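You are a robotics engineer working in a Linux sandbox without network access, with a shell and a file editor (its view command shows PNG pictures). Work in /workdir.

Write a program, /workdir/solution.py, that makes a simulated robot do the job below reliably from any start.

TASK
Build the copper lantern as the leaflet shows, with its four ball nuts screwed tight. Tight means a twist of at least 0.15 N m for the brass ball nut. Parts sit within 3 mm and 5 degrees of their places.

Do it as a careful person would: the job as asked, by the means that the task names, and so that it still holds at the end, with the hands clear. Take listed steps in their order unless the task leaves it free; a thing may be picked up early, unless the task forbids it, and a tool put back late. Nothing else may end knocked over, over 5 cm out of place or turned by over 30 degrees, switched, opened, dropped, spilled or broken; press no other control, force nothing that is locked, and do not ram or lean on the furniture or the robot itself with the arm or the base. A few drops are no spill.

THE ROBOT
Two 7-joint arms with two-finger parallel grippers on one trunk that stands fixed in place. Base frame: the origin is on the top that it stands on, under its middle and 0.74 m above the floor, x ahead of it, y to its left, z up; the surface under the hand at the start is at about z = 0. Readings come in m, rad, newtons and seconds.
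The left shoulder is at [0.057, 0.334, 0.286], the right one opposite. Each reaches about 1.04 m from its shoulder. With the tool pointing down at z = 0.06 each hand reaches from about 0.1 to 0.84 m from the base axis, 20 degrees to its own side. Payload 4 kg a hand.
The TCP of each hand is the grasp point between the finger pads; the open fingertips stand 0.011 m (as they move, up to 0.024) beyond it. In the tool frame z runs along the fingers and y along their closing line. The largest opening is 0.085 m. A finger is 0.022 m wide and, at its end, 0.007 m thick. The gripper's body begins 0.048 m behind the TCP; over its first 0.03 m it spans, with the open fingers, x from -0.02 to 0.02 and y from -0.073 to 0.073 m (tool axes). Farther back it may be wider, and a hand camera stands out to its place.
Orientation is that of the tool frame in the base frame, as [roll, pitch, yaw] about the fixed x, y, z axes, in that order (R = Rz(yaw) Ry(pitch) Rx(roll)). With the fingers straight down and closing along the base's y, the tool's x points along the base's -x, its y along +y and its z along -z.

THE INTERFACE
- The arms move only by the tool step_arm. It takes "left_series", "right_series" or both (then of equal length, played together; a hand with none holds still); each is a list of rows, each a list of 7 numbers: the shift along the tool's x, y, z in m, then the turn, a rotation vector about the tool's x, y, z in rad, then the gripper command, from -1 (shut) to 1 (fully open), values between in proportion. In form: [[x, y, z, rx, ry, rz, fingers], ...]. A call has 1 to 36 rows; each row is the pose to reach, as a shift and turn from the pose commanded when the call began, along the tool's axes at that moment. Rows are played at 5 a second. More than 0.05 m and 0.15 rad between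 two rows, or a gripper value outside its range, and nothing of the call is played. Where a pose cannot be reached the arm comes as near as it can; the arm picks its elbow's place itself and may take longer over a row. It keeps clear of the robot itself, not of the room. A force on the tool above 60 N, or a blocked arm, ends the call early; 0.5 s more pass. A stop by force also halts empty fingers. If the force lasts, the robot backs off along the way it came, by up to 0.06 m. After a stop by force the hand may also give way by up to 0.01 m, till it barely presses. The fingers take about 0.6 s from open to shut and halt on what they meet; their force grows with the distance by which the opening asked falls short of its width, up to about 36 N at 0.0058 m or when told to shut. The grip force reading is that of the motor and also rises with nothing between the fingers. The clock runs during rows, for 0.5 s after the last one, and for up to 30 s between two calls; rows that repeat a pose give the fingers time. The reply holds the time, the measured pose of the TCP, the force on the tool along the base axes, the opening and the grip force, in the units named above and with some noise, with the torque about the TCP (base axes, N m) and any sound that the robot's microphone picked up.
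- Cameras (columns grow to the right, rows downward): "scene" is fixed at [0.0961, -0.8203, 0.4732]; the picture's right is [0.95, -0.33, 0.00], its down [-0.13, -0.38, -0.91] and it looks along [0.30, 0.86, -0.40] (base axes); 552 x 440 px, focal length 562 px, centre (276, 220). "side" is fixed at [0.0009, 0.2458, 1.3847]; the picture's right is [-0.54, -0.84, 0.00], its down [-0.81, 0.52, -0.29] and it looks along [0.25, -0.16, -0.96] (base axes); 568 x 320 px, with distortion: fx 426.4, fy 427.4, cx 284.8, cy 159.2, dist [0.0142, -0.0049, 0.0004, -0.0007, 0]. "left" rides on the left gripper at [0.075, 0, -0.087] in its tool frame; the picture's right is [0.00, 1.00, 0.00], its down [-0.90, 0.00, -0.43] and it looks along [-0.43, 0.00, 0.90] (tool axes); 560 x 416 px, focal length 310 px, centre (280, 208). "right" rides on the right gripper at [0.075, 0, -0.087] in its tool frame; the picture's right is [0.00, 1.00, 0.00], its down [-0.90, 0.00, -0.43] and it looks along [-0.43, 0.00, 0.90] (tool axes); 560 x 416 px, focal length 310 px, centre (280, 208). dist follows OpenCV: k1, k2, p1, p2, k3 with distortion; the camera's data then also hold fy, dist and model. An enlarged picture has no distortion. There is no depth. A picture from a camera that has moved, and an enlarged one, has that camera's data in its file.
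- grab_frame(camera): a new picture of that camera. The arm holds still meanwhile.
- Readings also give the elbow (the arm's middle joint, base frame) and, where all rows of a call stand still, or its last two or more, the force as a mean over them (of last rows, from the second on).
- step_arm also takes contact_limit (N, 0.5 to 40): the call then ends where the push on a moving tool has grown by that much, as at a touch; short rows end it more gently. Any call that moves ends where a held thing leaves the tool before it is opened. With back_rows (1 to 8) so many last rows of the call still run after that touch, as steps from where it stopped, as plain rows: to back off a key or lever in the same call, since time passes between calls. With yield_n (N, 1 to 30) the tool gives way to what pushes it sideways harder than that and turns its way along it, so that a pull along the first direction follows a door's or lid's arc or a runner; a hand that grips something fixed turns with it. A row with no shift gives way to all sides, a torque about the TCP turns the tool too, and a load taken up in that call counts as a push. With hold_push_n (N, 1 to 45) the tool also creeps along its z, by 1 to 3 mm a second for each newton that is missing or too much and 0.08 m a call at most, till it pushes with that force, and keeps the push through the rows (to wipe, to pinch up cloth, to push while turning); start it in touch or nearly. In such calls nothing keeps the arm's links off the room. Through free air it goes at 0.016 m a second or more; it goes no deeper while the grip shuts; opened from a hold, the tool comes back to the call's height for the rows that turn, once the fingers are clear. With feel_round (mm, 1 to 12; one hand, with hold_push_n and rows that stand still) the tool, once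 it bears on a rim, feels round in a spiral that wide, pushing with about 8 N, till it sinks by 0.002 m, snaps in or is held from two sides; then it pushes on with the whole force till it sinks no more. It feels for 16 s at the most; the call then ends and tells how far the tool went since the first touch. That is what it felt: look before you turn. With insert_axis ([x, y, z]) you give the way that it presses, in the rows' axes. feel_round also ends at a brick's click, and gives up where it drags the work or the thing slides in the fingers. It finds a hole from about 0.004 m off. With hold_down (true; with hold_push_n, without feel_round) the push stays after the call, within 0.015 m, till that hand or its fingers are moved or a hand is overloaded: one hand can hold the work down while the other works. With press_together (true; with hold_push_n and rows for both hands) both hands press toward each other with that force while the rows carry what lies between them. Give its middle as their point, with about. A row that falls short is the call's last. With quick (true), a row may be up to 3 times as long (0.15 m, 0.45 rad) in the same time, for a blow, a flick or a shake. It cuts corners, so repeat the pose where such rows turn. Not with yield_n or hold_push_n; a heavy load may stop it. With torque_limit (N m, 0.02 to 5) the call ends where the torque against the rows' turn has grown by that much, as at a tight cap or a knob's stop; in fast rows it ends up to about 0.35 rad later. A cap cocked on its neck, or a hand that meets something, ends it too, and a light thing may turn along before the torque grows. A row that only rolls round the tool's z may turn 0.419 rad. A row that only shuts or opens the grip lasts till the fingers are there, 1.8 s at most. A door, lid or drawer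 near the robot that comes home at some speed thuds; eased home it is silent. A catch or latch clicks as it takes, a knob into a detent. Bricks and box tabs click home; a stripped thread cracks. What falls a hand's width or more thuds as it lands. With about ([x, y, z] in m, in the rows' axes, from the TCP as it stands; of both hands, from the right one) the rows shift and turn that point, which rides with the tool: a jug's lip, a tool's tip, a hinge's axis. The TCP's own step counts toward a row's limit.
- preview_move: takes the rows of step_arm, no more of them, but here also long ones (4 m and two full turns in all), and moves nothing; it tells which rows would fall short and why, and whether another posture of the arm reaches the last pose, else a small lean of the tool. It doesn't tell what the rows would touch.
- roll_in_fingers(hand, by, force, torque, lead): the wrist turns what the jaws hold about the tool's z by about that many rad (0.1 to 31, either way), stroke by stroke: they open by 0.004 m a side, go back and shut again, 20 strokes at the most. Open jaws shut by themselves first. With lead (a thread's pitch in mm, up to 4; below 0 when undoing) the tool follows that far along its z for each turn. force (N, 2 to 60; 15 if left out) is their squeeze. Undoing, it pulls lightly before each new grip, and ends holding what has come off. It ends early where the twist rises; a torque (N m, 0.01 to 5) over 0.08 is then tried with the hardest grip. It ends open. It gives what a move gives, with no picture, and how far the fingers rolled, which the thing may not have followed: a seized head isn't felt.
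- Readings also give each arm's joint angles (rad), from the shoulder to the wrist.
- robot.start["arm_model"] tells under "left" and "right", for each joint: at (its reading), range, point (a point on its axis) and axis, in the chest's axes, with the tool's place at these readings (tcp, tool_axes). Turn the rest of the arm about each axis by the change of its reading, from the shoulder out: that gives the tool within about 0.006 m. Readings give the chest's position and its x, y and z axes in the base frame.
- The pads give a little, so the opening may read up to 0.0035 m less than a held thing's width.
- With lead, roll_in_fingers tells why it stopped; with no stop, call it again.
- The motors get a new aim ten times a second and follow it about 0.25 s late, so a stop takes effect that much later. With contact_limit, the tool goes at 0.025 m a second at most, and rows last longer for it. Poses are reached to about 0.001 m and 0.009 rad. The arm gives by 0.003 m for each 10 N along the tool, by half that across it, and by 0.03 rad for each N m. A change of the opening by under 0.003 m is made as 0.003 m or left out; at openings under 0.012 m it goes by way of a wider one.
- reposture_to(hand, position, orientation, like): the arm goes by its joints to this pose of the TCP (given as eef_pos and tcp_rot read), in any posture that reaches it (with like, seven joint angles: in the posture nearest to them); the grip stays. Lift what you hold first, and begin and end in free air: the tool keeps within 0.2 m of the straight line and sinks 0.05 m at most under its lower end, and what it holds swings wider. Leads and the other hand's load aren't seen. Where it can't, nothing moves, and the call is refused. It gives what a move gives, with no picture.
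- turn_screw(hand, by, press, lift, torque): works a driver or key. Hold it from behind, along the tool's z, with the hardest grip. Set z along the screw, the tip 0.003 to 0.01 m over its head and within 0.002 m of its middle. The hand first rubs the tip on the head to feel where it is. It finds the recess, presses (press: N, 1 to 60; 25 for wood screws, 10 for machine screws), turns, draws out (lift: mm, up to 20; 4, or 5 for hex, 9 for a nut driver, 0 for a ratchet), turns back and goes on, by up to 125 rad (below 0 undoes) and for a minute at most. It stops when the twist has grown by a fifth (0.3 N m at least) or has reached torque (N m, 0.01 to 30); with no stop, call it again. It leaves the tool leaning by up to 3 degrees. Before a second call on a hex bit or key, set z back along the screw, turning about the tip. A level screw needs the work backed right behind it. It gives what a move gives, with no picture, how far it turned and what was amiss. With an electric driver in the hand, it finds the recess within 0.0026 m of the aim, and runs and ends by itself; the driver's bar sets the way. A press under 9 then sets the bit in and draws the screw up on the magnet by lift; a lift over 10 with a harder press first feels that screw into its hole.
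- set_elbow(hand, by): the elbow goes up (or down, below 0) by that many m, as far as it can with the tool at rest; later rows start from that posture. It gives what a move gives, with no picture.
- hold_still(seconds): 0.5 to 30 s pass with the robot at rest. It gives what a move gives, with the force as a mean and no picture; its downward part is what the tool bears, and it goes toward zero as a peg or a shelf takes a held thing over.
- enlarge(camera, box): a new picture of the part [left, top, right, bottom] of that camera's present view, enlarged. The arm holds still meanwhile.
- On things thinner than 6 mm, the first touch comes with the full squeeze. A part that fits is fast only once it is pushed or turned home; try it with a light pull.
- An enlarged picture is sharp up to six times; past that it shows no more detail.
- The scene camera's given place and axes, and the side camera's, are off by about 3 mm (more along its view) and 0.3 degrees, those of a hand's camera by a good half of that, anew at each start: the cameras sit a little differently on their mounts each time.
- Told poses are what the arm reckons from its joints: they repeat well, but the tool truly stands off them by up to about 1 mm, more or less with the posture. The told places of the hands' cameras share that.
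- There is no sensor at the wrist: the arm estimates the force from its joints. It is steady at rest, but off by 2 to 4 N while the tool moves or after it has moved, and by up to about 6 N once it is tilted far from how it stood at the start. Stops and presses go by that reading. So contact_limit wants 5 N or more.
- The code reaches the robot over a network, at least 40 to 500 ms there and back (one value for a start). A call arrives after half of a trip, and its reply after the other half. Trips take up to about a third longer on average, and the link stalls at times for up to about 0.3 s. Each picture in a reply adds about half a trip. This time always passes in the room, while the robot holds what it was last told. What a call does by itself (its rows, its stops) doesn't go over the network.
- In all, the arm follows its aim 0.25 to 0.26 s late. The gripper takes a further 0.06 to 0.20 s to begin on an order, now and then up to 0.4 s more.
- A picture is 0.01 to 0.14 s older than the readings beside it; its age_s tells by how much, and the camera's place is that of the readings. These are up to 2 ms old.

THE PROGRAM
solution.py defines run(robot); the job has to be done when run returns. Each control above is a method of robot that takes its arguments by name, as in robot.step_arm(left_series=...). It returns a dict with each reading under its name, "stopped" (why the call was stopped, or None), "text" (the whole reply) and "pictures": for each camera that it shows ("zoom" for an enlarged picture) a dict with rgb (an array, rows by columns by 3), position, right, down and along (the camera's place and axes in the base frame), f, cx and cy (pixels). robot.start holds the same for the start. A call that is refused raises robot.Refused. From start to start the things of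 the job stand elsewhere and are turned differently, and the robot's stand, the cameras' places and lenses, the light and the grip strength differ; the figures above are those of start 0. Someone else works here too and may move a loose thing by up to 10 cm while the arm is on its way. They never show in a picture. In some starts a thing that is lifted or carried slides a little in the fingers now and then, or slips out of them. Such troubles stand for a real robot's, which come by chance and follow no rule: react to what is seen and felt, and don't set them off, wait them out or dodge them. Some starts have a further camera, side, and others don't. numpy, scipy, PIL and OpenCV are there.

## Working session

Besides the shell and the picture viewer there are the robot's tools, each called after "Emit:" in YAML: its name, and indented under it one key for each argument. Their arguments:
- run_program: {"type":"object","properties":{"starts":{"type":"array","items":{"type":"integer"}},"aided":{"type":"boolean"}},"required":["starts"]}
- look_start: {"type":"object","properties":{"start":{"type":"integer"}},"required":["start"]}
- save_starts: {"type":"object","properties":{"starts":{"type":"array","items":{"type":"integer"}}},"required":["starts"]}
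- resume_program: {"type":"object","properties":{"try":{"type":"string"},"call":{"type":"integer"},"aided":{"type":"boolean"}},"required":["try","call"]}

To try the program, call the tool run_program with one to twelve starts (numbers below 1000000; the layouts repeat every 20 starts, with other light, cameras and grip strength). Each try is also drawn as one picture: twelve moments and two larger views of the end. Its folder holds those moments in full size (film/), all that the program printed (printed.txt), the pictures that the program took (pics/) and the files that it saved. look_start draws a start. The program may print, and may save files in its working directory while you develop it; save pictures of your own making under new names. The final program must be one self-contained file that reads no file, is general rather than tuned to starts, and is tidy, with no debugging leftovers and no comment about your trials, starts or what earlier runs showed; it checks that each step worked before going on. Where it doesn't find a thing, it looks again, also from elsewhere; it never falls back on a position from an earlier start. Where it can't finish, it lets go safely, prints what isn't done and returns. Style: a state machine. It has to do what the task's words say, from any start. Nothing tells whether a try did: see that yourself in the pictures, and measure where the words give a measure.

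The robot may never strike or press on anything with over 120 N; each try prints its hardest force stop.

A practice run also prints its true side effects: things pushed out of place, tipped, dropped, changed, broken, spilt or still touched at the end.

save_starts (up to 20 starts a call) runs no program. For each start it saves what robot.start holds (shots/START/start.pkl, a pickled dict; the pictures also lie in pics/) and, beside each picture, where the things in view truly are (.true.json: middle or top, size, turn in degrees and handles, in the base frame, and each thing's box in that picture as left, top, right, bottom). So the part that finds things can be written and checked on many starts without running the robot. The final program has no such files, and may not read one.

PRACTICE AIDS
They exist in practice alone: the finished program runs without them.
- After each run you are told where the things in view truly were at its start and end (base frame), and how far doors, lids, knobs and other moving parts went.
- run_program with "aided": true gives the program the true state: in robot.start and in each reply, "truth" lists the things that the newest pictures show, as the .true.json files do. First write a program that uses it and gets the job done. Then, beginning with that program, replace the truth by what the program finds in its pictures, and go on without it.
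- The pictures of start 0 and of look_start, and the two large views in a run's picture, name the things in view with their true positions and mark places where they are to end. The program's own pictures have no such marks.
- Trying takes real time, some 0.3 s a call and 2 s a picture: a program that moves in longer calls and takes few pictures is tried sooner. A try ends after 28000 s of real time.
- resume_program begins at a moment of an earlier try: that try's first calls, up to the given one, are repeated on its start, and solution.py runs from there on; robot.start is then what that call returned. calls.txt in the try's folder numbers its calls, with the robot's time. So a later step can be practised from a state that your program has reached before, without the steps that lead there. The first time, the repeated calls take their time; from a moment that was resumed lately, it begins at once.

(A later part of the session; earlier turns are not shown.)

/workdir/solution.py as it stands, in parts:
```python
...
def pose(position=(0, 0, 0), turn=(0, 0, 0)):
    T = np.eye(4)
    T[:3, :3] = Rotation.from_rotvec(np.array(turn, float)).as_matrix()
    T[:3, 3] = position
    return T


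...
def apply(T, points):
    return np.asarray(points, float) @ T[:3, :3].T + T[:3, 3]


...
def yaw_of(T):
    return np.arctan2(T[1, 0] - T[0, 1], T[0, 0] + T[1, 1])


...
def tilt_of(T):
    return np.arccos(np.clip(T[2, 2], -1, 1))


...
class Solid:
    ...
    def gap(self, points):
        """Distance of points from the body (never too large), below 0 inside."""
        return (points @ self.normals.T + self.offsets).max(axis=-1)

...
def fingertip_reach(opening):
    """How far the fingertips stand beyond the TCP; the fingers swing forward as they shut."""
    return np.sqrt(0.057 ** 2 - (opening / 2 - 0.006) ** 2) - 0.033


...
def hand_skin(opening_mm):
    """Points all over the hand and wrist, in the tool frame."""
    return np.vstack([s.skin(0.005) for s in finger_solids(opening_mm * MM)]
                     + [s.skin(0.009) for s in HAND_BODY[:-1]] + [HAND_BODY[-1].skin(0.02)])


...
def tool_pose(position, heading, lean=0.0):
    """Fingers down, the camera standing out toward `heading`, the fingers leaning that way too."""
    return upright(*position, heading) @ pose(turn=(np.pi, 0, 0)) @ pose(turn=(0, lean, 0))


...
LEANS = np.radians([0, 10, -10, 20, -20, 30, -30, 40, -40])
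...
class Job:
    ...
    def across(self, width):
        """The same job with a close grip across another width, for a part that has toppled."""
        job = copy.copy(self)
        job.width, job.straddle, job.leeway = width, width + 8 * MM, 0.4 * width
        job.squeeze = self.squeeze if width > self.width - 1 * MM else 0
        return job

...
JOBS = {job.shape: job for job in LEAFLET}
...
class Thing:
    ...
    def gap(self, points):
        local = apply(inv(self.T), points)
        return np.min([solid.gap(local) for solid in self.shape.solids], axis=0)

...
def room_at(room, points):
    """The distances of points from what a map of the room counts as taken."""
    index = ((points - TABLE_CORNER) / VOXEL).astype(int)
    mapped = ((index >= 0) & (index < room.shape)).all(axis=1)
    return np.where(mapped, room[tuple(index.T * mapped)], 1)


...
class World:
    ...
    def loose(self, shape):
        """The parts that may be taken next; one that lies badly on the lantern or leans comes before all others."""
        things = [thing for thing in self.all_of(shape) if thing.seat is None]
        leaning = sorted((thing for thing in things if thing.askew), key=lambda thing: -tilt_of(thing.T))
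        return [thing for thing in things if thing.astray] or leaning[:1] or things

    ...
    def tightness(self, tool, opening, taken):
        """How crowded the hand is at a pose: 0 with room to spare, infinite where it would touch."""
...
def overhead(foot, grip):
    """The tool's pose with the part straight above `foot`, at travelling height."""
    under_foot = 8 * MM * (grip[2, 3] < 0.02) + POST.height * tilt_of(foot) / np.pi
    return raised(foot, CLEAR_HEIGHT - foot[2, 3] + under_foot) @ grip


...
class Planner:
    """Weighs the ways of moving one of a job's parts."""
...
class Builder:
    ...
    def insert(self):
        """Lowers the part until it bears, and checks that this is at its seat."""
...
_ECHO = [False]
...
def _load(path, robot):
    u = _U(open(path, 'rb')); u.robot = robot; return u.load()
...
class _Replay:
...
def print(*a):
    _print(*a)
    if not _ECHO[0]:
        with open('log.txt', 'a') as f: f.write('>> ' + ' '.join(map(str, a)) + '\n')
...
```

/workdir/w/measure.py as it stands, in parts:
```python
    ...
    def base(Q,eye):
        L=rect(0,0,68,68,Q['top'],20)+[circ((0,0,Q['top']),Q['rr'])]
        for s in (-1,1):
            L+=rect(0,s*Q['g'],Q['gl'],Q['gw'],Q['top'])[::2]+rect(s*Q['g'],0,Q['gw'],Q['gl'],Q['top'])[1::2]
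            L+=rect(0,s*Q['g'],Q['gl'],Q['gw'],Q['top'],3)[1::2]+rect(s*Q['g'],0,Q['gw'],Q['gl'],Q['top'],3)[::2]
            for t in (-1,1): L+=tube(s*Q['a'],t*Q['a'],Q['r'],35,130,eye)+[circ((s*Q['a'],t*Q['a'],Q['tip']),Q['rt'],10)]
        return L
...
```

```bash
cd /workdir; for s in 144 151 145 146 147; do echo "=== $s"; grep -nE "panes|prop|END|>>|SURVEY|PROP|CHOOSE|REFUSED|preview" runs/028_start$s/log.txt | cut -c1-420 | head -30; done
```

```text
=== 144
2:#0 t=0 SURVEY
54:#42 t=95 CHOOSE
64:>> CARRY: FORCED drop (4.5, 0.12, 15)
66:#63 t=158 SURVEY
84:  panes [('0.18/435', array([ -0.77, -71.9 ,   7.57]), np.float64(0.18)), ('0.72/436', array([  0.62, -25.02,   4.88]), np.float64(0.11)), ('0.87/433', array([ 0.2 , 23.47,  4.58]), np.float64(0.01)), ('0.86/433', array([ 0.04, 72.08,  4.69]), np.float64(0.01))]
87:  panes [('0.84/460', array([  0.21, -65.32,  19.69]), np.float64(0.46)), ('0.20/437', array([  2.48, -55.3 ,  26.39]), np.float64(0.3))]
88:#92 t=236 CHOOSE
89:>> CHOOSE: neither arm can move the pane
91:#92 t=236 SURVEY
109:  panes [('0.24/419', array([ -0.8 , -72.17,  -1.32]), np.float64(0.17)), ('0.72/433', array([  0.21, -22.59,   8.67]), np.float64(0.05)), ('0.89/433', array([ 0.08, 23.7 ,  4.73]), np.float64(0.0)), ('0.88/431', array([ 0.18, 72.04,  4.77]), np.float64(0.01))]
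112:  panes [('0.81/254', array([  0.18, -67.51,  19.02]), np.float64(0.52)), ('0.18/432', array([  3.19, -55.25,  26.34]), np.float64(0.3))]
113:#123 t=325 CHOOSE
114:>> CHOOSE: neither arm can move the pane
116:#123 t=325 SURVEY
134:  panes [('0.19/420', array([  0.25, -70.99,   2.51]), np.float64(0.17)), ('0.70/435', array([  0.23, -24.96,   5.08]), np.float64(0.11)), ('0.86/433', array([ 0.05, 23.68,  4.53]), np.float64(0.0)), ('0.88/433', array([ 0.11, 72.07,  4.6 ]), np.float64(0.01))]
137:  panes [('0.84/458', array([  0.44, -65.36,  19.56]), np.float64(0.46)), ('0.21/428', array([ -1.92, -53.29,  28.03]), np.float64(0.32))]
138:#152 t=405 CHOOSE
139:>> CHOOSE: neither arm can move the pane
141:#152 t=405 SURVEY
159:  panes [('0.21/432', array([  0.56, -74.59,   6.3 ]), np.float64(0.2)), ('0.64/433', array([  0.54, -24.79,   4.97]), np.float64(0.11)), ('0.86/430', array([ 0.3 , 24.06,  4.64]), np.float64(0.0)), ('0.93/427', array([ 0.46, 72.32,  4.85]), np.float64(0.01))]
162:  panes [('0.85/442', array([  0.79, -64.98,  19.47]), np.float64(0.45)), ('0.14/374', array([ -1.46, -55.02,  28.02]), np.float64(0.56))]
163:#182 t=486 CHOOSE
164:>> CHOOSE: neither arm can move the pane
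166:#182 t=486 SURVEY
185:  panes [('0.21/427', array([ -0.42, -71.78,   3.78]), np.float64(0.16)), ('0.66/433', array([  0.56, -24.87,   4.91]), np.float64(0.11)), ('0.88/430', array([ 0.24, 24.02,  4.73]), np.float64(0.0)), ('0.92/421', array([ 0.31, 72.18,  4.96]), np.float64(0.01))]
188:  panes [('0.88/425', array([  0.64, -64.91,  19.47]), np.float64(0.45)), ('0.13/375', array([ -1.67, -53.17,  29.13]), np.float64(0.54))]
189:#211 t=564 CHOOSE
190:END 0 6
=== 151
2:#0 t=0 SURVEY
54:#42 t=98 CHOOSE
64:>> CARRY: FORCED drop (5, 0.14, 15)
66:#64 t=162 SURVEY
84:  panes [('0.94/437', array([ -0.01, -71.72,   5.39]), np.float64(0.0)), ('0.87/429', array([ -0.05, -24.18,   5.43]), np.float64(0.0)), ('0.70/430', array([-0.22, 23.99,  5.65]), np.float64(0.1)), ('0.22/429', array([-1.17, 72.85,  6.4 ]), np.float64(0.16))]
87:  panes [('0.28/268', array([-2.73, 93.97, 11.14]), np.float64(0.7)), ('0.89/441', array([-2.06, 62.86, 20.72]), np.float64(0.44))]
88:#92 t=232 CHOOSE
89:>> CHOOSE: neither arm can move the pane
91:#92 t=232 SURVEY
109:  panes [('0.83/433', array([  0.23, -70.17,   5.21]), np.float64(0.01)), ('0.83/429', array([  0.19, -23.63,   5.05]), np.float64(0.0)), ('0.77/429', array([ 0.28, 24.99,  5.67]), np.float64(0.11)), ('0.16/421', array([-2.18, 73.79,  4.02]), np.float64(0.04))]
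112:  panes [('0.19/324', array([-0.81, 92.05, 11.54]), np.float64(0.71)), ('0.83/436', array([-1.72, 63.19, 19.88]), np.float64(0.44))]
113:#122 t=316 CHOOSE
114:>> CHOOSE: neither arm can move the pane
116:#122 t=316 SURVEY
134:  panes [('0.93/433', array([ -0.05, -71.63,   4.88]), np.float64(0.0)), ('0.85/429', array([  0.09, -23.91,   4.95]), np.float64(0.0)), ('0.74/430', array([ 0.14, 24.51,  5.31]), np.float64(0.1)), ('0.21/431', array([-0.53, 73.  ,  5.72]), np.float64(0.17))]
137:  panes [('0.15/267', array([-0.39, 93.66,  8.23]), np.float64(0.72)), ('0.86/427', array([-1.77, 63.1 , 20.04]), np.float64(0.44))]
138:#149 t=390 CHOOSE
139:>> CHOOSE: neither arm can move the pane
141:#149 t=390 SURVEY
159:  panes [('0.94/437', array([  0.08, -71.56,   5.14]), np.float64(0.0)), ('0.86/429', array([  0.07, -24.18,   5.06]), np.float64(0.0)), ('0.62/432', array([-0.71, 25.07,  5.69]), np.float64(0.11)), ('0.23/429', array([-1.59, 72.93,  6.61]), np.float64(0.16))]
162:  panes [('0.14/269', array([-2.44, 93.34,  9.78]), np.float64(0.65)), ('0.86/419', array([-1.75, 62.82, 20.1 ]), np.float64(0.44))]
163:#178 t=465 CHOOSE
164:>> CHOOSE: neither arm can move the pane
166:#178 t=465 SURVEY
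184:  panes [('0.85/433', array([  0.33, -72.04,   4.94]), np.float64(0.0)), ('0.83/429', array([  0.21, -23.59,   4.92]), np.float64(0.0)), ('0.76/429', array([ 0.35, 25.04,  5.62]), np.float64(0.11)), ('0.15/421', array([-0.6 , 72.87,  3.07]), np.float64(0.03))]
187:  panes [('0.22/315', array([ 0.19, 99.04,  6.58]), np.float64(0.68)), ('0.81/434', array([-1.72, 63.08, 19.77]), np.float64(0.44))]
188:#210 t=554 CHOOSE
189:END 0 6
=== 145
2:#0 t=0 SURVEY
55:#44 t=112 CHOOSE
65:>> CARRY: FORCED drop (6, 0.12, 15)
67:>> RECOVER: left arm: the arm fell short
69:>> RECOVER: left arm: the arm fell short
71:>> RECOVER: left arm: the arm fell short
73:>> RECOVER: left arm: the arm fell short
75:#71 t=186 SURVEY
76:>> SURVEY: left arm: the arm fell short
78:#72 t=193 SURVEY
97:  panes [('0.90/440', array([ -0.21, -72.6 ,   4.82]), np.float64(0.01)), ('0.88/450', array([  0.01, -24.15,   4.99]), np.float64(0.0)), ('0.73/450', array([ 0.85, 23.98,  5.24]), np.float64(0.09)), ('0.25/440', array([ 1.18, 71.85,  3.8 ]), np.float64(0.06))]
100:  panes [('0.22/257', array([-6.93, 89.65, 10.63]), np.float64(0.57)), ('0.77/324', array([ 0.32, 63.87, 16.56]), np.float64(0.43))]
101:#99 t=264 CHOOSE
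102:#100 t=264 PROP_UP
103:  prop right cost 1.9 lean -40 [54.85  0.   48.29] tilt 0.43
107:#112 t=305 SURVEY
126:  panes [('0.91/444', array([ -0.25, -72.64,   4.96]), np.float64(0.01)), ('0.86/450', array([  0.09, -24.28,   5.11]), np.float64(0.0)), ('0.87/450', array([ 0.22, 24.24,  5.49]), np.float64(0.1)), ('0.90/464', array([ 1.13, 71.36,  5.52]), np.float64(0.01))]
127:  panes []
128:#140 t=381 CHOOSE
129:#141 t=381 PROP_UP
130:  prop right cost 0.8 lean -40 [54.85  0.   58.29] tilt 0.10
134:#153 t=418 SURVEY
153:  panes [('0.93/442', array([ -0.02, -72.42,   4.75]), np.float64(0.01)), ('0.88/450', array([  0.13, -24.12,   5.01]), np.float64(0.0)), ('0.87/450', array([ 0.32, 23.38,  4.89]), np.float64(0.01)), ('0.92/464', array([ 0.37, 71.3 ,  5.14]), np.float64(0.0))]
154:  panes []
155:#183 t=502 CHOOSE
182:#209 t=560 CHOOSE
210:#235 t=613 CHOOSE
239:#261 t=668 CHOOSE
269:#287 t=724 CHOOSE
271:END 4 4
=== 146
2:#0 t=0 SURVEY
54:#43 t=115 CHOOSE
64:>> CARRY: FORCED drop (-5, 0.12, 15)
66:#65 t=185 SURVEY
85:  panes [('0.88/450', array([ -0.51, -72.2 ,   5.41]), np.float64(0.1)), ('0.89/450', array([  0.02, -23.41,   5.28]), np.float64(0.01)), ('0.90/450', array([-0.16, 23.94,  5.38]), np.float64(0.0)), ('0.94/446', array([-0.09, 72.56,  5.31]), np.float64(0.01))]
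86:  panes []
87:#92 t=265 CHOOSE
88:#93 t=265 PROP_UP
89:  prop right cost 0.9 lean -40 [-54.85  -0.    68.29] tilt 0.10
93:#105 t=302 SURVEY
112:  panes [('0.92/450', array([ -0.08, -71.43,   5.5 ]), np.float64(0.0)), ('0.88/450', array([ -0.29, -23.5 ,   5.37]), np.float64(0.0)), ('0.88/450', array([ 0.02, 23.89,  5.34]), np.float64(0.0)), ('0.93/446', array([ 0.06, 73.63,  5.3 ]), np.float64(0.02))]
113:  panes []
114:#135 t=389 CHOOSE
141:#163 t=459 CHOOSE
169:#191 t=523 CHOOSE
198:#215 t=577 CHOOSE
228:#240 t=634 CHOOSE
230:END 4 3
=== 147
2:#0 t=0 SURVEY
54:#45 t=107 CHOOSE
64:>> CARRY: FORCED drop (9, 0.1, 15)
66:#66 t=174 SURVEY
85:  panes [('0.20/430', array([  0.35, -72.2 ,   9.85]), np.float64(0.16)), ('0.72/430', array([  0.04, -23.48,   5.34]), np.float64(0.09)), ('0.89/429', array([-0.16, 24.26,  4.99]), np.float64(0.0)), ('0.94/437', array([-0.4 , 71.43,  4.85]), np.float64(0.01))]
88:  panes [('0.83/415', array([  1.19, -62.89,  19.8 ]), np.float64(0.44)), ('0.18/349', array([ -0.27, -68.49,  16.47]), np.float64(0.46))]
89:#93 t=248 CHOOSE
90:#94 t=248 PROP_UP
91:  prop right cost 36.1 lean -40 [-54.85  -0.    48.29] tilt 0.44
95:#106 t=286 SURVEY
114:  panes [('0.91/436', array([  0.62, -71.61,   5.15]), np.float64(0.0)), ('0.88/430', array([ -0.17, -24.08,   5.21]), np.float64(0.09)), ('0.90/429', array([ 0.11, 23.84,  5.  ]), np.float64(0.0)), ('0.92/433', array([-0.03, 72.24,  4.81]), np.float64(0.0))]
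115:  panes []
116:#138 t=372 CHOOSE
117:#141 t=382 PROP_UP
118:  prop left cost 1.8 lean -40 [54.85  0.   68.29] tilt 0.09
122:#154 t=418 SURVEY
141:  panes [('0.91/432', array([  0.71, -72.34,   5.24]), np.float64(0.0)), ('0.93/423', array([  0.2 , -24.46,   5.18]), np.float64(0.0)), ('0.91/429', array([-0.08, 24.  ,  5.23]), np.float64(0.0)), ('0.93/433', array([-0.15, 72.24,  5.11]), np.float64(0.01))]
142:  panes []
143:#181 t=491 CHOOSE
170:#209 t=554 CHOOSE
198:>> CHECK: the pane sits 2 mm off its place
208:>> CHECK: the pane sits 2 mm off its place
218:#254 t=645 CHOOSE
247:#281 t=704 CHOOSE
277:#306 t=755 CHOOSE
279:END 4 4
```

```bash
cd /workdir; cut -c1-330 runs/028_start134/log.txt | head -70; echo; grep -n "fell short" -B3 runs/028_start145/log.txt | cut -c1-400 | head -50
```

```text
TEST 134 /workdir/runs/028_start134
#0 t=0 SURVEY
  #28 fit lantern base 0.00/0 d [0. 0. 0.] [0. 0. 0.]
  #28 fit lantern base 0.00/0 d [0. 0. 0.] [-0. -0.  0.]
  #28 fit lantern base 0.00/0 d [0. 0. 0.] [-0. -0.  0.]
  #28 fit lantern base 0.93/223 d [ 1.23  2.38 -0.06] [-1.11  1.56  1.59]
  #36 locate lantern base 0.86/464 d [-1.   -0.48  1.94] [0.81 1.   1.04]
  #36 locate lantern base 0.93/467 d [-0.79 -0.25  2.15] [0.54 0.26 1.34]
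  #36 locate lantern base 0.93/466 d [-0.6  -0.79  2.11] [1.43 0.38 1.78]
  #36 locate lantern base 0.95/465 d [-0.93 -0.57  1.77] [-1.17 -0.31  1.89]
  #36 locate lantern base 0.86/464 d [ 0.02 -0.1  -0.  ] [ 0.28  0.68 -0.43]
  #36 locate lantern base 0.93/467 d [-0.08  0.08  0.18] [ 0.13  0.25 -0.16]
  #36 locate lantern base 0.93/466 d [ 0.04 -0.15  0.15] [1.36 0.1  0.27]
  #36 locate lantern base 0.95/465 d [ 0.01  0.16 -0.19] [-1.38 -0.92  0.44]
  #45 locate lantern base 0.95/468 d [ 0.14  1.44 -0.24] [-0.2   3.44  0.6 ]
  #45 locate lantern base 0.96/462 d [ 0.41  1.14 -0.28] [-1.21  1.72  0.32]
  #45 locate lantern base 0.97/463 d [ 0.99  1.33 -0.23] [-0.52  1.84 -0.11]
  #45 locate lantern base 0.98/462 d [ 0.72  1.51 -0.19] [ 0.98  3.77 -0.68]
  #45 locate lantern base 0.94/468 d [-0.08 -0.01 -0.02] [0.11 0.75 0.5 ]
  #45 locate lantern base 0.96/462 d [-0.02  0.08 -0.05] [-0.93 -0.83  0.29]
  #45 locate lantern base 0.99/463 d [ 0.16  0.05 -0.01] [ 0.22 -0.55  0.27]
  #45 locate lantern base 0.98/462 d [ 0.01 -0.15  0.05] [ 1.17  1.08 -0.67]
  #45 locate pane rack 0.54/173 d [-1.13 -0.18 -0.25] [-0.37  0.01  3.17]
  #45 locate pane rack 0.82/187 d [-0.46 -0.16 -0.43] [-0.33  1.15  0.96]
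  #45 locate pane rack 0.82/187 d [ 0.2  -0.18 -0.44] [-0.33  1.16  0.94]
  #45 locate pane rack 0.54/173 d [-0.36 -0.19 -0.27] [-0.39 -0.01  3.  ]
  #45 locate pane rack 0.54/172 d [-1.15 -0.05 -0.26] [-0.36  0.    1.39]
  #45 locate pane rack 0.81/187 d [-0.46 -0.11 -0.44] [-0.34  1.16 -0.85]
  #45 locate pane rack 0.44/206 d [-4.31  0.   -0.18] [-0.15 -0.17 -1.78]
  #45 locate pane rack 0.44/207 d [-3.39 -0.04 -0.18] [-0.13 -0.18 -1.85]
  #45 locate pane rack 0.82/187 d [ 0.45 -0.14 -0.44] [-0.35  1.16 -0.86]
  #45 locate pane rack 0.54/172 d [-0.45 -0.09 -0.3 ] [-0.35  0.16  1.45]
  #45 locate pane rack 0.82/187 d [ 0.21 -0.05 -0.44] [-0.32  1.15  2.87]
  #45 locate pane rack 0.54/172 d [-0.7  -0.18 -0.3 ] [-0.32  0.17  5.43]
  #45 fit pane 0.75/350 d [ 0.14 -0.24  0.13] [ 0.38 -1.14 -4.09]
  #45 fit pane 0.73/347 d [ 0.48 -0.16  0.49] [-0.14  4.36 -8.04]
  #45 fit pane 0.77/386 d [-0.47 -0.17  0.61] [ 0.06 -2.94 -1.9 ]
  #45 fit pane 0.68/366 d [-0.24 -0.14  0.52] [-0.57 -1.21 -7.98]
  #45 locate post rack 0.10/172 d [-3.06 -1.66 -0.03] [ 0.17  0.09 21.08]
  #45 locate post rack 0.24/178 d [ 0.73 -1.82  0.16] [ 0.23 -0.01 18.27]
  #45 locate post rack 0.15/172 d [ 5.94  2.4  -0.  ] [ 0.56  0.15 67.64]
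  #45 locate post rack 0.53/173 d [-1.06 -0.14  0.26] [ 0.13  0.23 -1.66]
  #45 locate post rack 0.94/173 d [0.61 0.09 0.47] [ 0.08  0.25 -1.81]
  #45 locate post rack 0.56/160 d [0.35 0.16 0.38] [ 0.17 -0.17 -1.55]
  #45 locate post rack 0.42/173 d [-3.7  -0.36  0.21] [ 0.12  0.16 -0.99]
  #45 locate post rack 0.53/173 d [-1.45 -0.19  0.27] [ 0.13  0.23 -2.58]
  #45 locate post rack 0.94/173 d [0.23 0.1  0.48] [ 0.08  0.25 -2.77]
  #45 locate post rack 0.24/178 d [ 0.17 -0.41  0.09] [ 0.22 -0.06 12.9 ]
  #45 locate post rack 0.13/173 d [ 5.01  2.32 -0.02] [ 0.51  0.12 64.68]
  #45 locate post rack 0.14/172 d [-4.7  -1.91 -0.  ] [ -0.1   -0.09 -27.96]
  #45 fit post 0.65/423 d [-0.34 -0.08 -0.09] [ 0.03 -0.8  -0.  ]
  #45 fit post 0.69/438 d [-0.54 -0.11  0.08] [ 0.32 -0.09  0.  ]
  #45 fit post 0.76/532 d [-0.15 -0.    0.13] [-0.23 -0.49 -0.  ]
  #45 fit post 0.68/537 d [0.14 0.2  0.03] [-0.28 -0.32 -0.  ]
  #45 fit candle holder 0.22/319 d [1.03 1.47 0.03] [-0.04 -0.03  0.  ]
>> SURVEY: left arm: the arm fell short
#47 t=158 RECOVER
#47 t=158 SURVEY
  #67 fit lantern 0.85/965 d [ 0.33 -0.24 -0.24] [ 0.05 -0.07 -0.3 ]
  #67 fit lantern 0.84/964 d [-0.12  0.11 -0.18] [ 0.06 -0.06  0.44]
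  #67 fit lantern 0.85/964 d [-0.12  0.12 -0.18] [ 0.05 -0.07  0.48]
  #67 fit lantern 0.85/964 d [-0.12  0.11 -0.18] [ 0.06 -0.06  0.47]
  #67 fit lantern 0.85/964 d [-0.12  0.11 -0.18] [ 0.06 -0.05  0.44]
  #67 fit pane 0.88/261 d [-0.33 -0.2   0.31] [-0.63 -1.57  6.68]
  #67 fit pane 0.79/339 d [-0.03 -0.25  0.07] [-0.29 -1.09  6.89]
  #67 fit pane 0.83/352 d [ 0.3  -0.15  0.09] [ 0.16  0.81 -3.71]
  #67 fit pane 0.74/308 d [ 0.63 -0.4   0.19] [ 0.45  2.85 -7.96]
  #67 fit post 0.82/465 d [ 0.23  0.06 -0.05] [-0.    0.01  0.  ]
  #67 fit post 0.80/462 d [-0.01  0.33 -0.09] [-0.67 -0.24  0.  ]
  #67 fit post 0.82/462 d [-0.08  0.4  -0.06] [-0.64 -0.3   0.  ]

64-#56 t=156 CARRY
65->> CARRY: FORCED drop (6, 0.12, 15)
66-#63 t=172 RECOVER
67:>> RECOVER: left arm: the arm fell short
68-#66 t=179 RECOVER
69:>> RECOVER: left arm: the arm fell short
70-#67 t=180 RECOVER
71:>> RECOVER: left arm: the arm fell short
72-#68 t=182 RECOVER
73:>> RECOVER: left arm: the arm fell short
74-#69 t=184 RECOVER
75-#71 t=186 SURVEY
76:>> SURVEY: left arm: the arm fell short
```

```bash
cd /workdir; grep -v " locate \| fit " runs/028_start134/log.txt | cut -c1-330 | head -70; sed -n 54,78p runs/028_start145/log.txt | cut -c1-300; cat w/tr.py; python3 w/tr.py runs/028_start145 56 73 left 2>&1 | head -40
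```

```text
TEST 134 /workdir/runs/028_start134
#0 t=0 SURVEY
>> SURVEY: left arm: the arm fell short
#47 t=158 RECOVER
#47 t=158 SURVEY
  examined candle holder [ 197.66 -287.86   19.55] share 0.21/569 [ 197.38 -278.72   40.72] 79.0
  examined candle holder [304.1   69.88  21.75] share 0.32/750 [307.8   66.86  40.36] 86.0
  examined candle holder [ 611.67 -447.72    0.02] share 0.11/755 [ 614.61 -440.43   22.63] 85.0
  examined candle holder [188.38  46.77   9.47] share 0.21/756 [187.91  50.76  27.58] 79.0
#104 t=354 CHOOSE
>> CHOOSE: no candle holder was found
#104 t=354 RECOVER
#104 t=354 SURVEY
  examined candle holder [194.01 155.7    9.49] share 0.19/700 [192.25 163.74  27.36] 82.0
  examined candle holder [ 635.89 -458.57   -0.04] share 0.08/822 [ 638.51 -459.48   24.87] 77.0
  examined candle holder [192.96 133.94   9.56] share 0.18/623 [188.24 126.54  23.01] 87.0
  examined candle holder [321.29  45.47  21.66] share 0.25/711 [317.62  44.58  39.42] 83.0
#162 t=564 CHOOSE
>> CHOOSE: no candle holder was found
#162 t=564 RECOVER
#162 t=564 SURVEY
#183 t=617 CHOOSE
#185 t=640 APPROACH candle holder left cost 0.3 lean 0  [  13.68 -208.57    0.19]
#192 t=662 GRASP
#195 t=666 LIFT
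#197 t=670 CARRY
#198 t=673 ALIGN
#205 t=687 INSERT
  #206 step_arm: stopped in row 19 (left hand): the force on the tool changed by as much as was asked
  touched True at -0.5 mm
#207 t=691 RELEASE
#210 t=699 CHECK
  off [ 0.15 -0.64 -0.16] 0.056955095854659896
#212 t=699 CHOOSE
#212 t=699 FINISH
END 1 4
PEAK 370 MB
  #44 fit post 0.75/536 d [ 0.14  0.36 -0.27] [-0.4   0.07  0.  ]
#44 t=112 CHOOSE
#45 t=112 APPROACH pane left cost 1.2 lean 0  [ 349.33 -221.24    6.61]
  #48 locate pane 1.00/119 d [-0.67  1.34 -0.5 ] [ 2.56 -0.3   3.96]
#51 t=148 GRASP
  #52 locate pane 0.99/104 d [-0.34 -0.17  0.88] [1.92 1.41 1.06]
#54 t=152 LIFT
  #56 fit pane 0.82/42 d [0.21 0.   0.02] [-0.03  3.33  0.1 ]
  #56 locate pane 0.82/42 d [  0.18   0.13 -20.24] [-0.14  3.36  0.11]
  #56 fit pane 0.90/76 d [ 0.03 -0.01 -0.02] [0.24 0.19 0.25]
#56 t=156 CARRY
>> CARRY: FORCED drop (6, 0.12, 15)
#63 t=172 RECOVER
>> RECOVER: left arm: the arm fell short
#66 t=179 RECOVER
>> RECOVER: left arm: the arm fell short
#67 t=180 RECOVER
>> RECOVER: left arm: the arm fell short
#68 t=182 RECOVER
>> RECOVER: left arm: the arm fell short
#69 t=184 RECOVER
#71 t=186 SURVEY
>> SURVEY: left arm: the arm fell short
#72 t=193 RECOVER
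#72 t=193 SURVEY
exec(open('ev.py').read())
R=_Replay('/workdir/runs/'+sys.argv[1],0); side=sys.argv[4]; a=Arm(R,side)
for k in range(int(sys.argv[2]),int(sys.argv[3])+1):
    n,r=R.items[k]
    if side+'_eef_pos' in r:
        a.read(r); T=a.at
        _print(k,n[:6],np.round(T[:3,3]*1e3).astype(int),'h%.0f l%.0f'%tuple(np.degrees([heading_of(T),lean_of(T)])),'e',np.round(np.array(r[side+'_elbow'])*1e3).astype(int),np.round(a.joints,1),'s%.1f'%a.strain(T),'o%.0f'%(a.opening*1e3),(r['stopped'] or '')[:50])
    elif 'refused' in r: _print(k,n,'REFUSED')
Traceback (most recent call last):
  File "/workdir/w/tr.py", line 1, in <module>
    exec(open('ev.py').read())
         ~~~~^^^^^^^^^
FileNotFoundError: [Errno 2] No such file or directory: 'ev.py'
```

```bash
cd /workdir; cat > /tmp/pp.py <<'E'
import sys, glob
sys.path.insert(0,'/workdir')
import solution as S, numpy as np
S._ECHO[0]=True
for run,call in (('028_start144',92),('028_start151',92),('028_start147',93),('028_start145',99)):
    folder='/workdir/runs/'+run
    rob=S._Replay(folder,call); S._ROBOT[0]=rob
    b,st=S._load(glob.glob(folder+'/ck/%04d_CHOOSE.pkl'%call)[0],rob)
    w=b.world; job=S.JOBS[S.PANE]; P=S.Planner(w,b.arms,job); pane=w.loose(S.PANE)[0]
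    print(run,'pane',pane.T[:3,3]*1e3,'yaw',np.degrees(S.yaw_of(pane.T)),'tilt',S.tilt_of(pane.T), 'base', w.base.T[:3,3]*1e3)
    jb=job.across(job.width)
    for side in (1,-1):
      for z in (30,50,70):
        for heading in (0,np.pi):
            tip=S.tool_pose((side*39.5e-3,0,z*1e-3),heading,-side*np.cos(heading)*S.LEANS.max())
            grip=tip@S.pose(-S.UP*S.fingertip_reach(jb.width)); tool=pane.T@grip
            pts=S.apply(tool,S.hand_skin(round(jb.straddle*1e3)))
            gaps=sorted((t.gap(pts).min()*1e3,t.shape.name+('*' if t is pane else '')) for t in w.things)[:3]
            print(side,z,round(heading,1),'strain',[round(max(map(a.strain,[tool,S.overhead(pane.T,grip)])),1) for a in b.arms],'tight %.1f'%w.tightness(tool,jb.straddle,pane),[(round(g,1),n) for g,n in gaps], 'room %.0f'%(S.room_at(w.room,pts).min()*1e3), 'minz %.0f'%(pts[:,2].min()*1e3))
E
python3 /tmp/pp.py 2>&1 | sed 's/np.float64//g'
```

```text
028_start144 pane [ 379.85 -218.91   20.49] yaw 0.22868921608755594 tilt 0.45694051830411514 base [345.39  63.32   0.03]
1 30 0 strain [inf, inf] tight 44.0 [((3.1), 'pane'), ((4.1), 'pane*'), ((15.1), 'pane rack')] room -20 minz 35
1 30 3.1 strain [inf, inf] tight 35.8 [((3.2), 'pane'), ((4.1), 'pane*'), ((15.1), 'pane rack')] room -15 minz 35
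1 50 0 strain [inf, inf] tight inf [((-1.6), 'pane'), ((4.1), 'pane*'), ((12.0), 'pane')] room -12 minz 53
1 50 3.1 strain [inf, inf] tight inf [((-1.6), 'pane'), ((4.1), 'pane*'), ((10.8), 'pane')] room -12 minz 53
1 70 0 strain [inf, inf] tight inf [((-2.3), 'pane'), ((4.1), 'pane*'), ((8.6), 'pane')] room 4 minz 71
1 70 3.1 strain [inf, inf] tight inf [((-2.1), 'pane'), ((4.1), 'pane*'), ((8.3), 'pane')] room 7 minz 71
-1 30 0 strain [inf, inf] tight 1.6 [((3.3), 'pane'), ((4.1), 'pane*'), ((14.9), 'pane rack')] room 192 minz 35
-1 30 3.1 strain [inf, inf] tight 1.7 [((3.1), 'pane'), ((4.1), 'pane*'), ((14.9), 'pane rack')] room 191 minz 35
-1 50 0 strain [inf, inf] tight inf [((-1.2), 'pane'), ((4.1), 'pane*'), ((10.7), 'pane')] room 204 minz 53
-1 50 3.1 strain [inf, inf] tight inf [((-1.2), 'pane'), ((4.1), 'pane*'), ((11.6), 'pane')] room 202 minz 53
-1 70 0 strain [inf, (1.2)] tight inf [((-2.3), 'pane'), ((4.1), 'pane*'), ((7.8), 'pane')] room 216 minz 71
-1 70 3.1 strain [inf, (1.2)] tight inf [((-2.3), 'pane'), ((4.1), 'pane*'), ((8.1), 'pane')] room 216 minz 71
028_start151 pane [466.5  -18.72  20.84] yaw -2.7132560071979865 tilt 0.44017573592787057 base [196.38  46.29  -0.35]
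1 30 0 strain [inf, inf] tight 64.8 [((1.7), 'pane'), ((4.1), 'pane*'), ((14.5), 'pane')] room -62 minz 35
1 30 3.1 strain [inf, inf] tight 64.6 [((2.3), 'pane'), ((4.1), 'pane*'), ((15.0), 'pane')] room -34 minz 35
1 50 0 strain [inf, inf] tight inf [((-2.2), 'pane'), ((4.1), 'pane*'), ((10.0), 'pane')] room -53 minz 54
1 50 3.1 strain [inf, inf] tight inf [((-2.2), 'pane'), ((4.1), 'pane*'), ((9.6), 'pane')] room -27 minz 54
1 70 0 strain [inf, inf] tight inf [((-2.0), 'pane'), ((4.1), 'pane*'), ((6.6), 'pane')] room -44 minz 72
1 70 3.1 strain [inf, inf] tight inf [((-2.2), 'pane'), ((4.1), 'pane*'), ((6.7), 'pane')] room -20 minz 72
-1 30 0 strain [(0.5), inf] tight 1.8 [((2.7), 'pane'), ((4.1), 'pane*'), ((16.5), 'pane rack')] room 125 minz 36
-1 30 3.1 strain [(0.5), inf] tight 1.8 [((2.6), 'pane'), ((4.1), 'pane*'), ((16.3), 'pane')] room 125 minz 36
-1 50 0 strain [(0.4), inf] tight inf [((-1.8), 'pane'), ((4.1), 'pane*'), ((12.1), 'pane')] room 128 minz 54
-1 50 3.1 strain [(0.4), inf] tight inf [((-1.8), 'pane'), ((4.1), 'pane*'), ((13.1), 'pane')] room 128 minz 54
-1 70 0 strain [(0.3), inf] tight inf [((-1.8), 'pane'), ((4.1), 'pane*'), ((9.8), 'pane')] room 134 minz 72
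-1 70 3.1 strain [(0.3), inf] tight inf [((-2.3), 'pane'), ((4.1), 'pane*'), ((10.1), 'pane')] room 134 minz 72
028_start147 pane [ 348.56 -137.43   20.22] yaw 169.22262234496023 tilt 0.4375997313860541 base [233.65  24.67   0.09]
1 30 0 strain [(0.2), inf] tight inf [((2.8), 'pane'), ((4.1), 'pane*'), ((15.5), 'pane rack')] room 212 minz 35
1 30 3.1 strain [(0.2), inf] tight inf [((2.4), 'pane'), ((4.1), 'pane*'), ((15.5), 'pane rack')] room 212 minz 35
1 50 0 strain [(0.2), inf] tight inf [((-2.0), 'pane'), ((4.1), 'pane*'), ((12.7), 'pane')] room 212 minz 53
1 50 3.1 strain [(0.2), inf] tight inf [((-2.0), 'pane'), ((4.1), 'pane*'), ((11.5), 'pane')] room 212 minz 53
1 70 0 strain [(0.2), inf] tight inf [((-2.4), 'pane'), ((4.1), 'pane*'), ((9.2), 'pane')] room 213 minz 71
1 70 3.1 strain [(0.2), inf] tight inf [((-1.6), 'pane'), ((4.1), 'pane*'), ((8.9), 'pane')] room 213 minz 71
-1 30 0 strain [inf, inf] tight 1.8 [((2.7), 'pane'), ((4.1), 'pane*'), ((15.3), 'pane')] room 25 minz 35
-1 30 3.1 strain [inf, (0.0)] tight 36.1 [((2.1), 'pane'), ((4.1), 'pane*'), ((15.4), 'pane')] room -15 minz 35
-1 50 0 strain [inf, inf] tight inf [((-1.8), 'pane'), ((4.1), 'pane*'), ((9.8), 'pane')] room 31 minz 53
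-1 50 3.1 strain [inf, (0.0)] tight inf [((-1.8), 'pane'), ((4.1), 'pane*'), ((10.9), 'pane')] room -12 minz 53
-1 70 0 strain [inf, inf] tight inf [((-2.0), 'pane'), ((4.1), 'pane*'), ((7.1), 'pane')] room 41 minz 71
-1 70 3.1 strain [inf, (0.1)] tight inf [((-2.1), 'pane'), ((4.1), 'pane*'), ((7.5), 'pane')] room 7 minz 71
028_start145 pane [ 348.29 -227.86   17.13] yaw -5.235789408063609 tilt 0.4348369199580662 base [199.38 -75.45   0.74]
1 30 0 strain [inf, (0.1)] tight 1.8 [((3.1), 'pane'), ((4.1), 'pane*'), ((12.1), 'pane rack')] room 127 minz 32
1 30 3.1 strain [inf, inf] tight 1.8 [((3.2), 'pane'), ((4.1), 'pane*'), ((12.1), 'pane rack')] room 152 minz 32
1 50 0 strain [inf, (0.3)] tight inf [((-1.7), 'pane'), ((4.1), 'pane*'), ((12.3), 'pane')] room 138 minz 50
1 50 3.1 strain [inf, inf] tight inf [((-1.7), 'pane'), ((4.1), 'pane*'), ((11.2), 'pane')] room 163 minz 50
1 70 0 strain [inf, (0.5)] tight inf [((-2.3), 'pane'), ((4.1), 'pane*'), ((9.0), 'pane')] room 150 minz 68
1 70 3.1 strain [inf, inf] tight inf [((-2.1), 'pane'), ((4.1), 'pane*'), ((8.7), 'pane')] room 174 minz 68
-1 30 0 strain [(0.1), inf] tight inf [((3.3), 'pane'), ((4.1), 'pane*'), ((12.7), 'pane rack')] room 202 minz 32
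-1 30 3.1 strain [(0.1), inf] tight inf [((3.1), 'pane'), ((4.1), 'pane*'), ((12.7), 'pane rack')] room 190 minz 32
-1 50 0 strain [(0.2), inf] tight inf [((-2.0), 'pane'), ((4.1), 'pane*'), ((10.5), 'pane')] room 198 minz 50
-1 50 3.1 strain [(0.2), inf] tight inf [((-2.0), 'pane'), ((4.1), 'pane*'), ((11.2), 'pane')] room 192 minz 50
-1 70 0 strain [(0.6), inf] tight inf [((-2.0), 'pane'), ((4.1), 'pane*'), ((7.8), 'pane')] room 196 minz 69
-1 70 3.1 strain [(0.6), inf] tight inf [((-2.1), 'pane'), ((4.1), 'pane*'), ((7.7), 'pane')] room 196 minz 69
```

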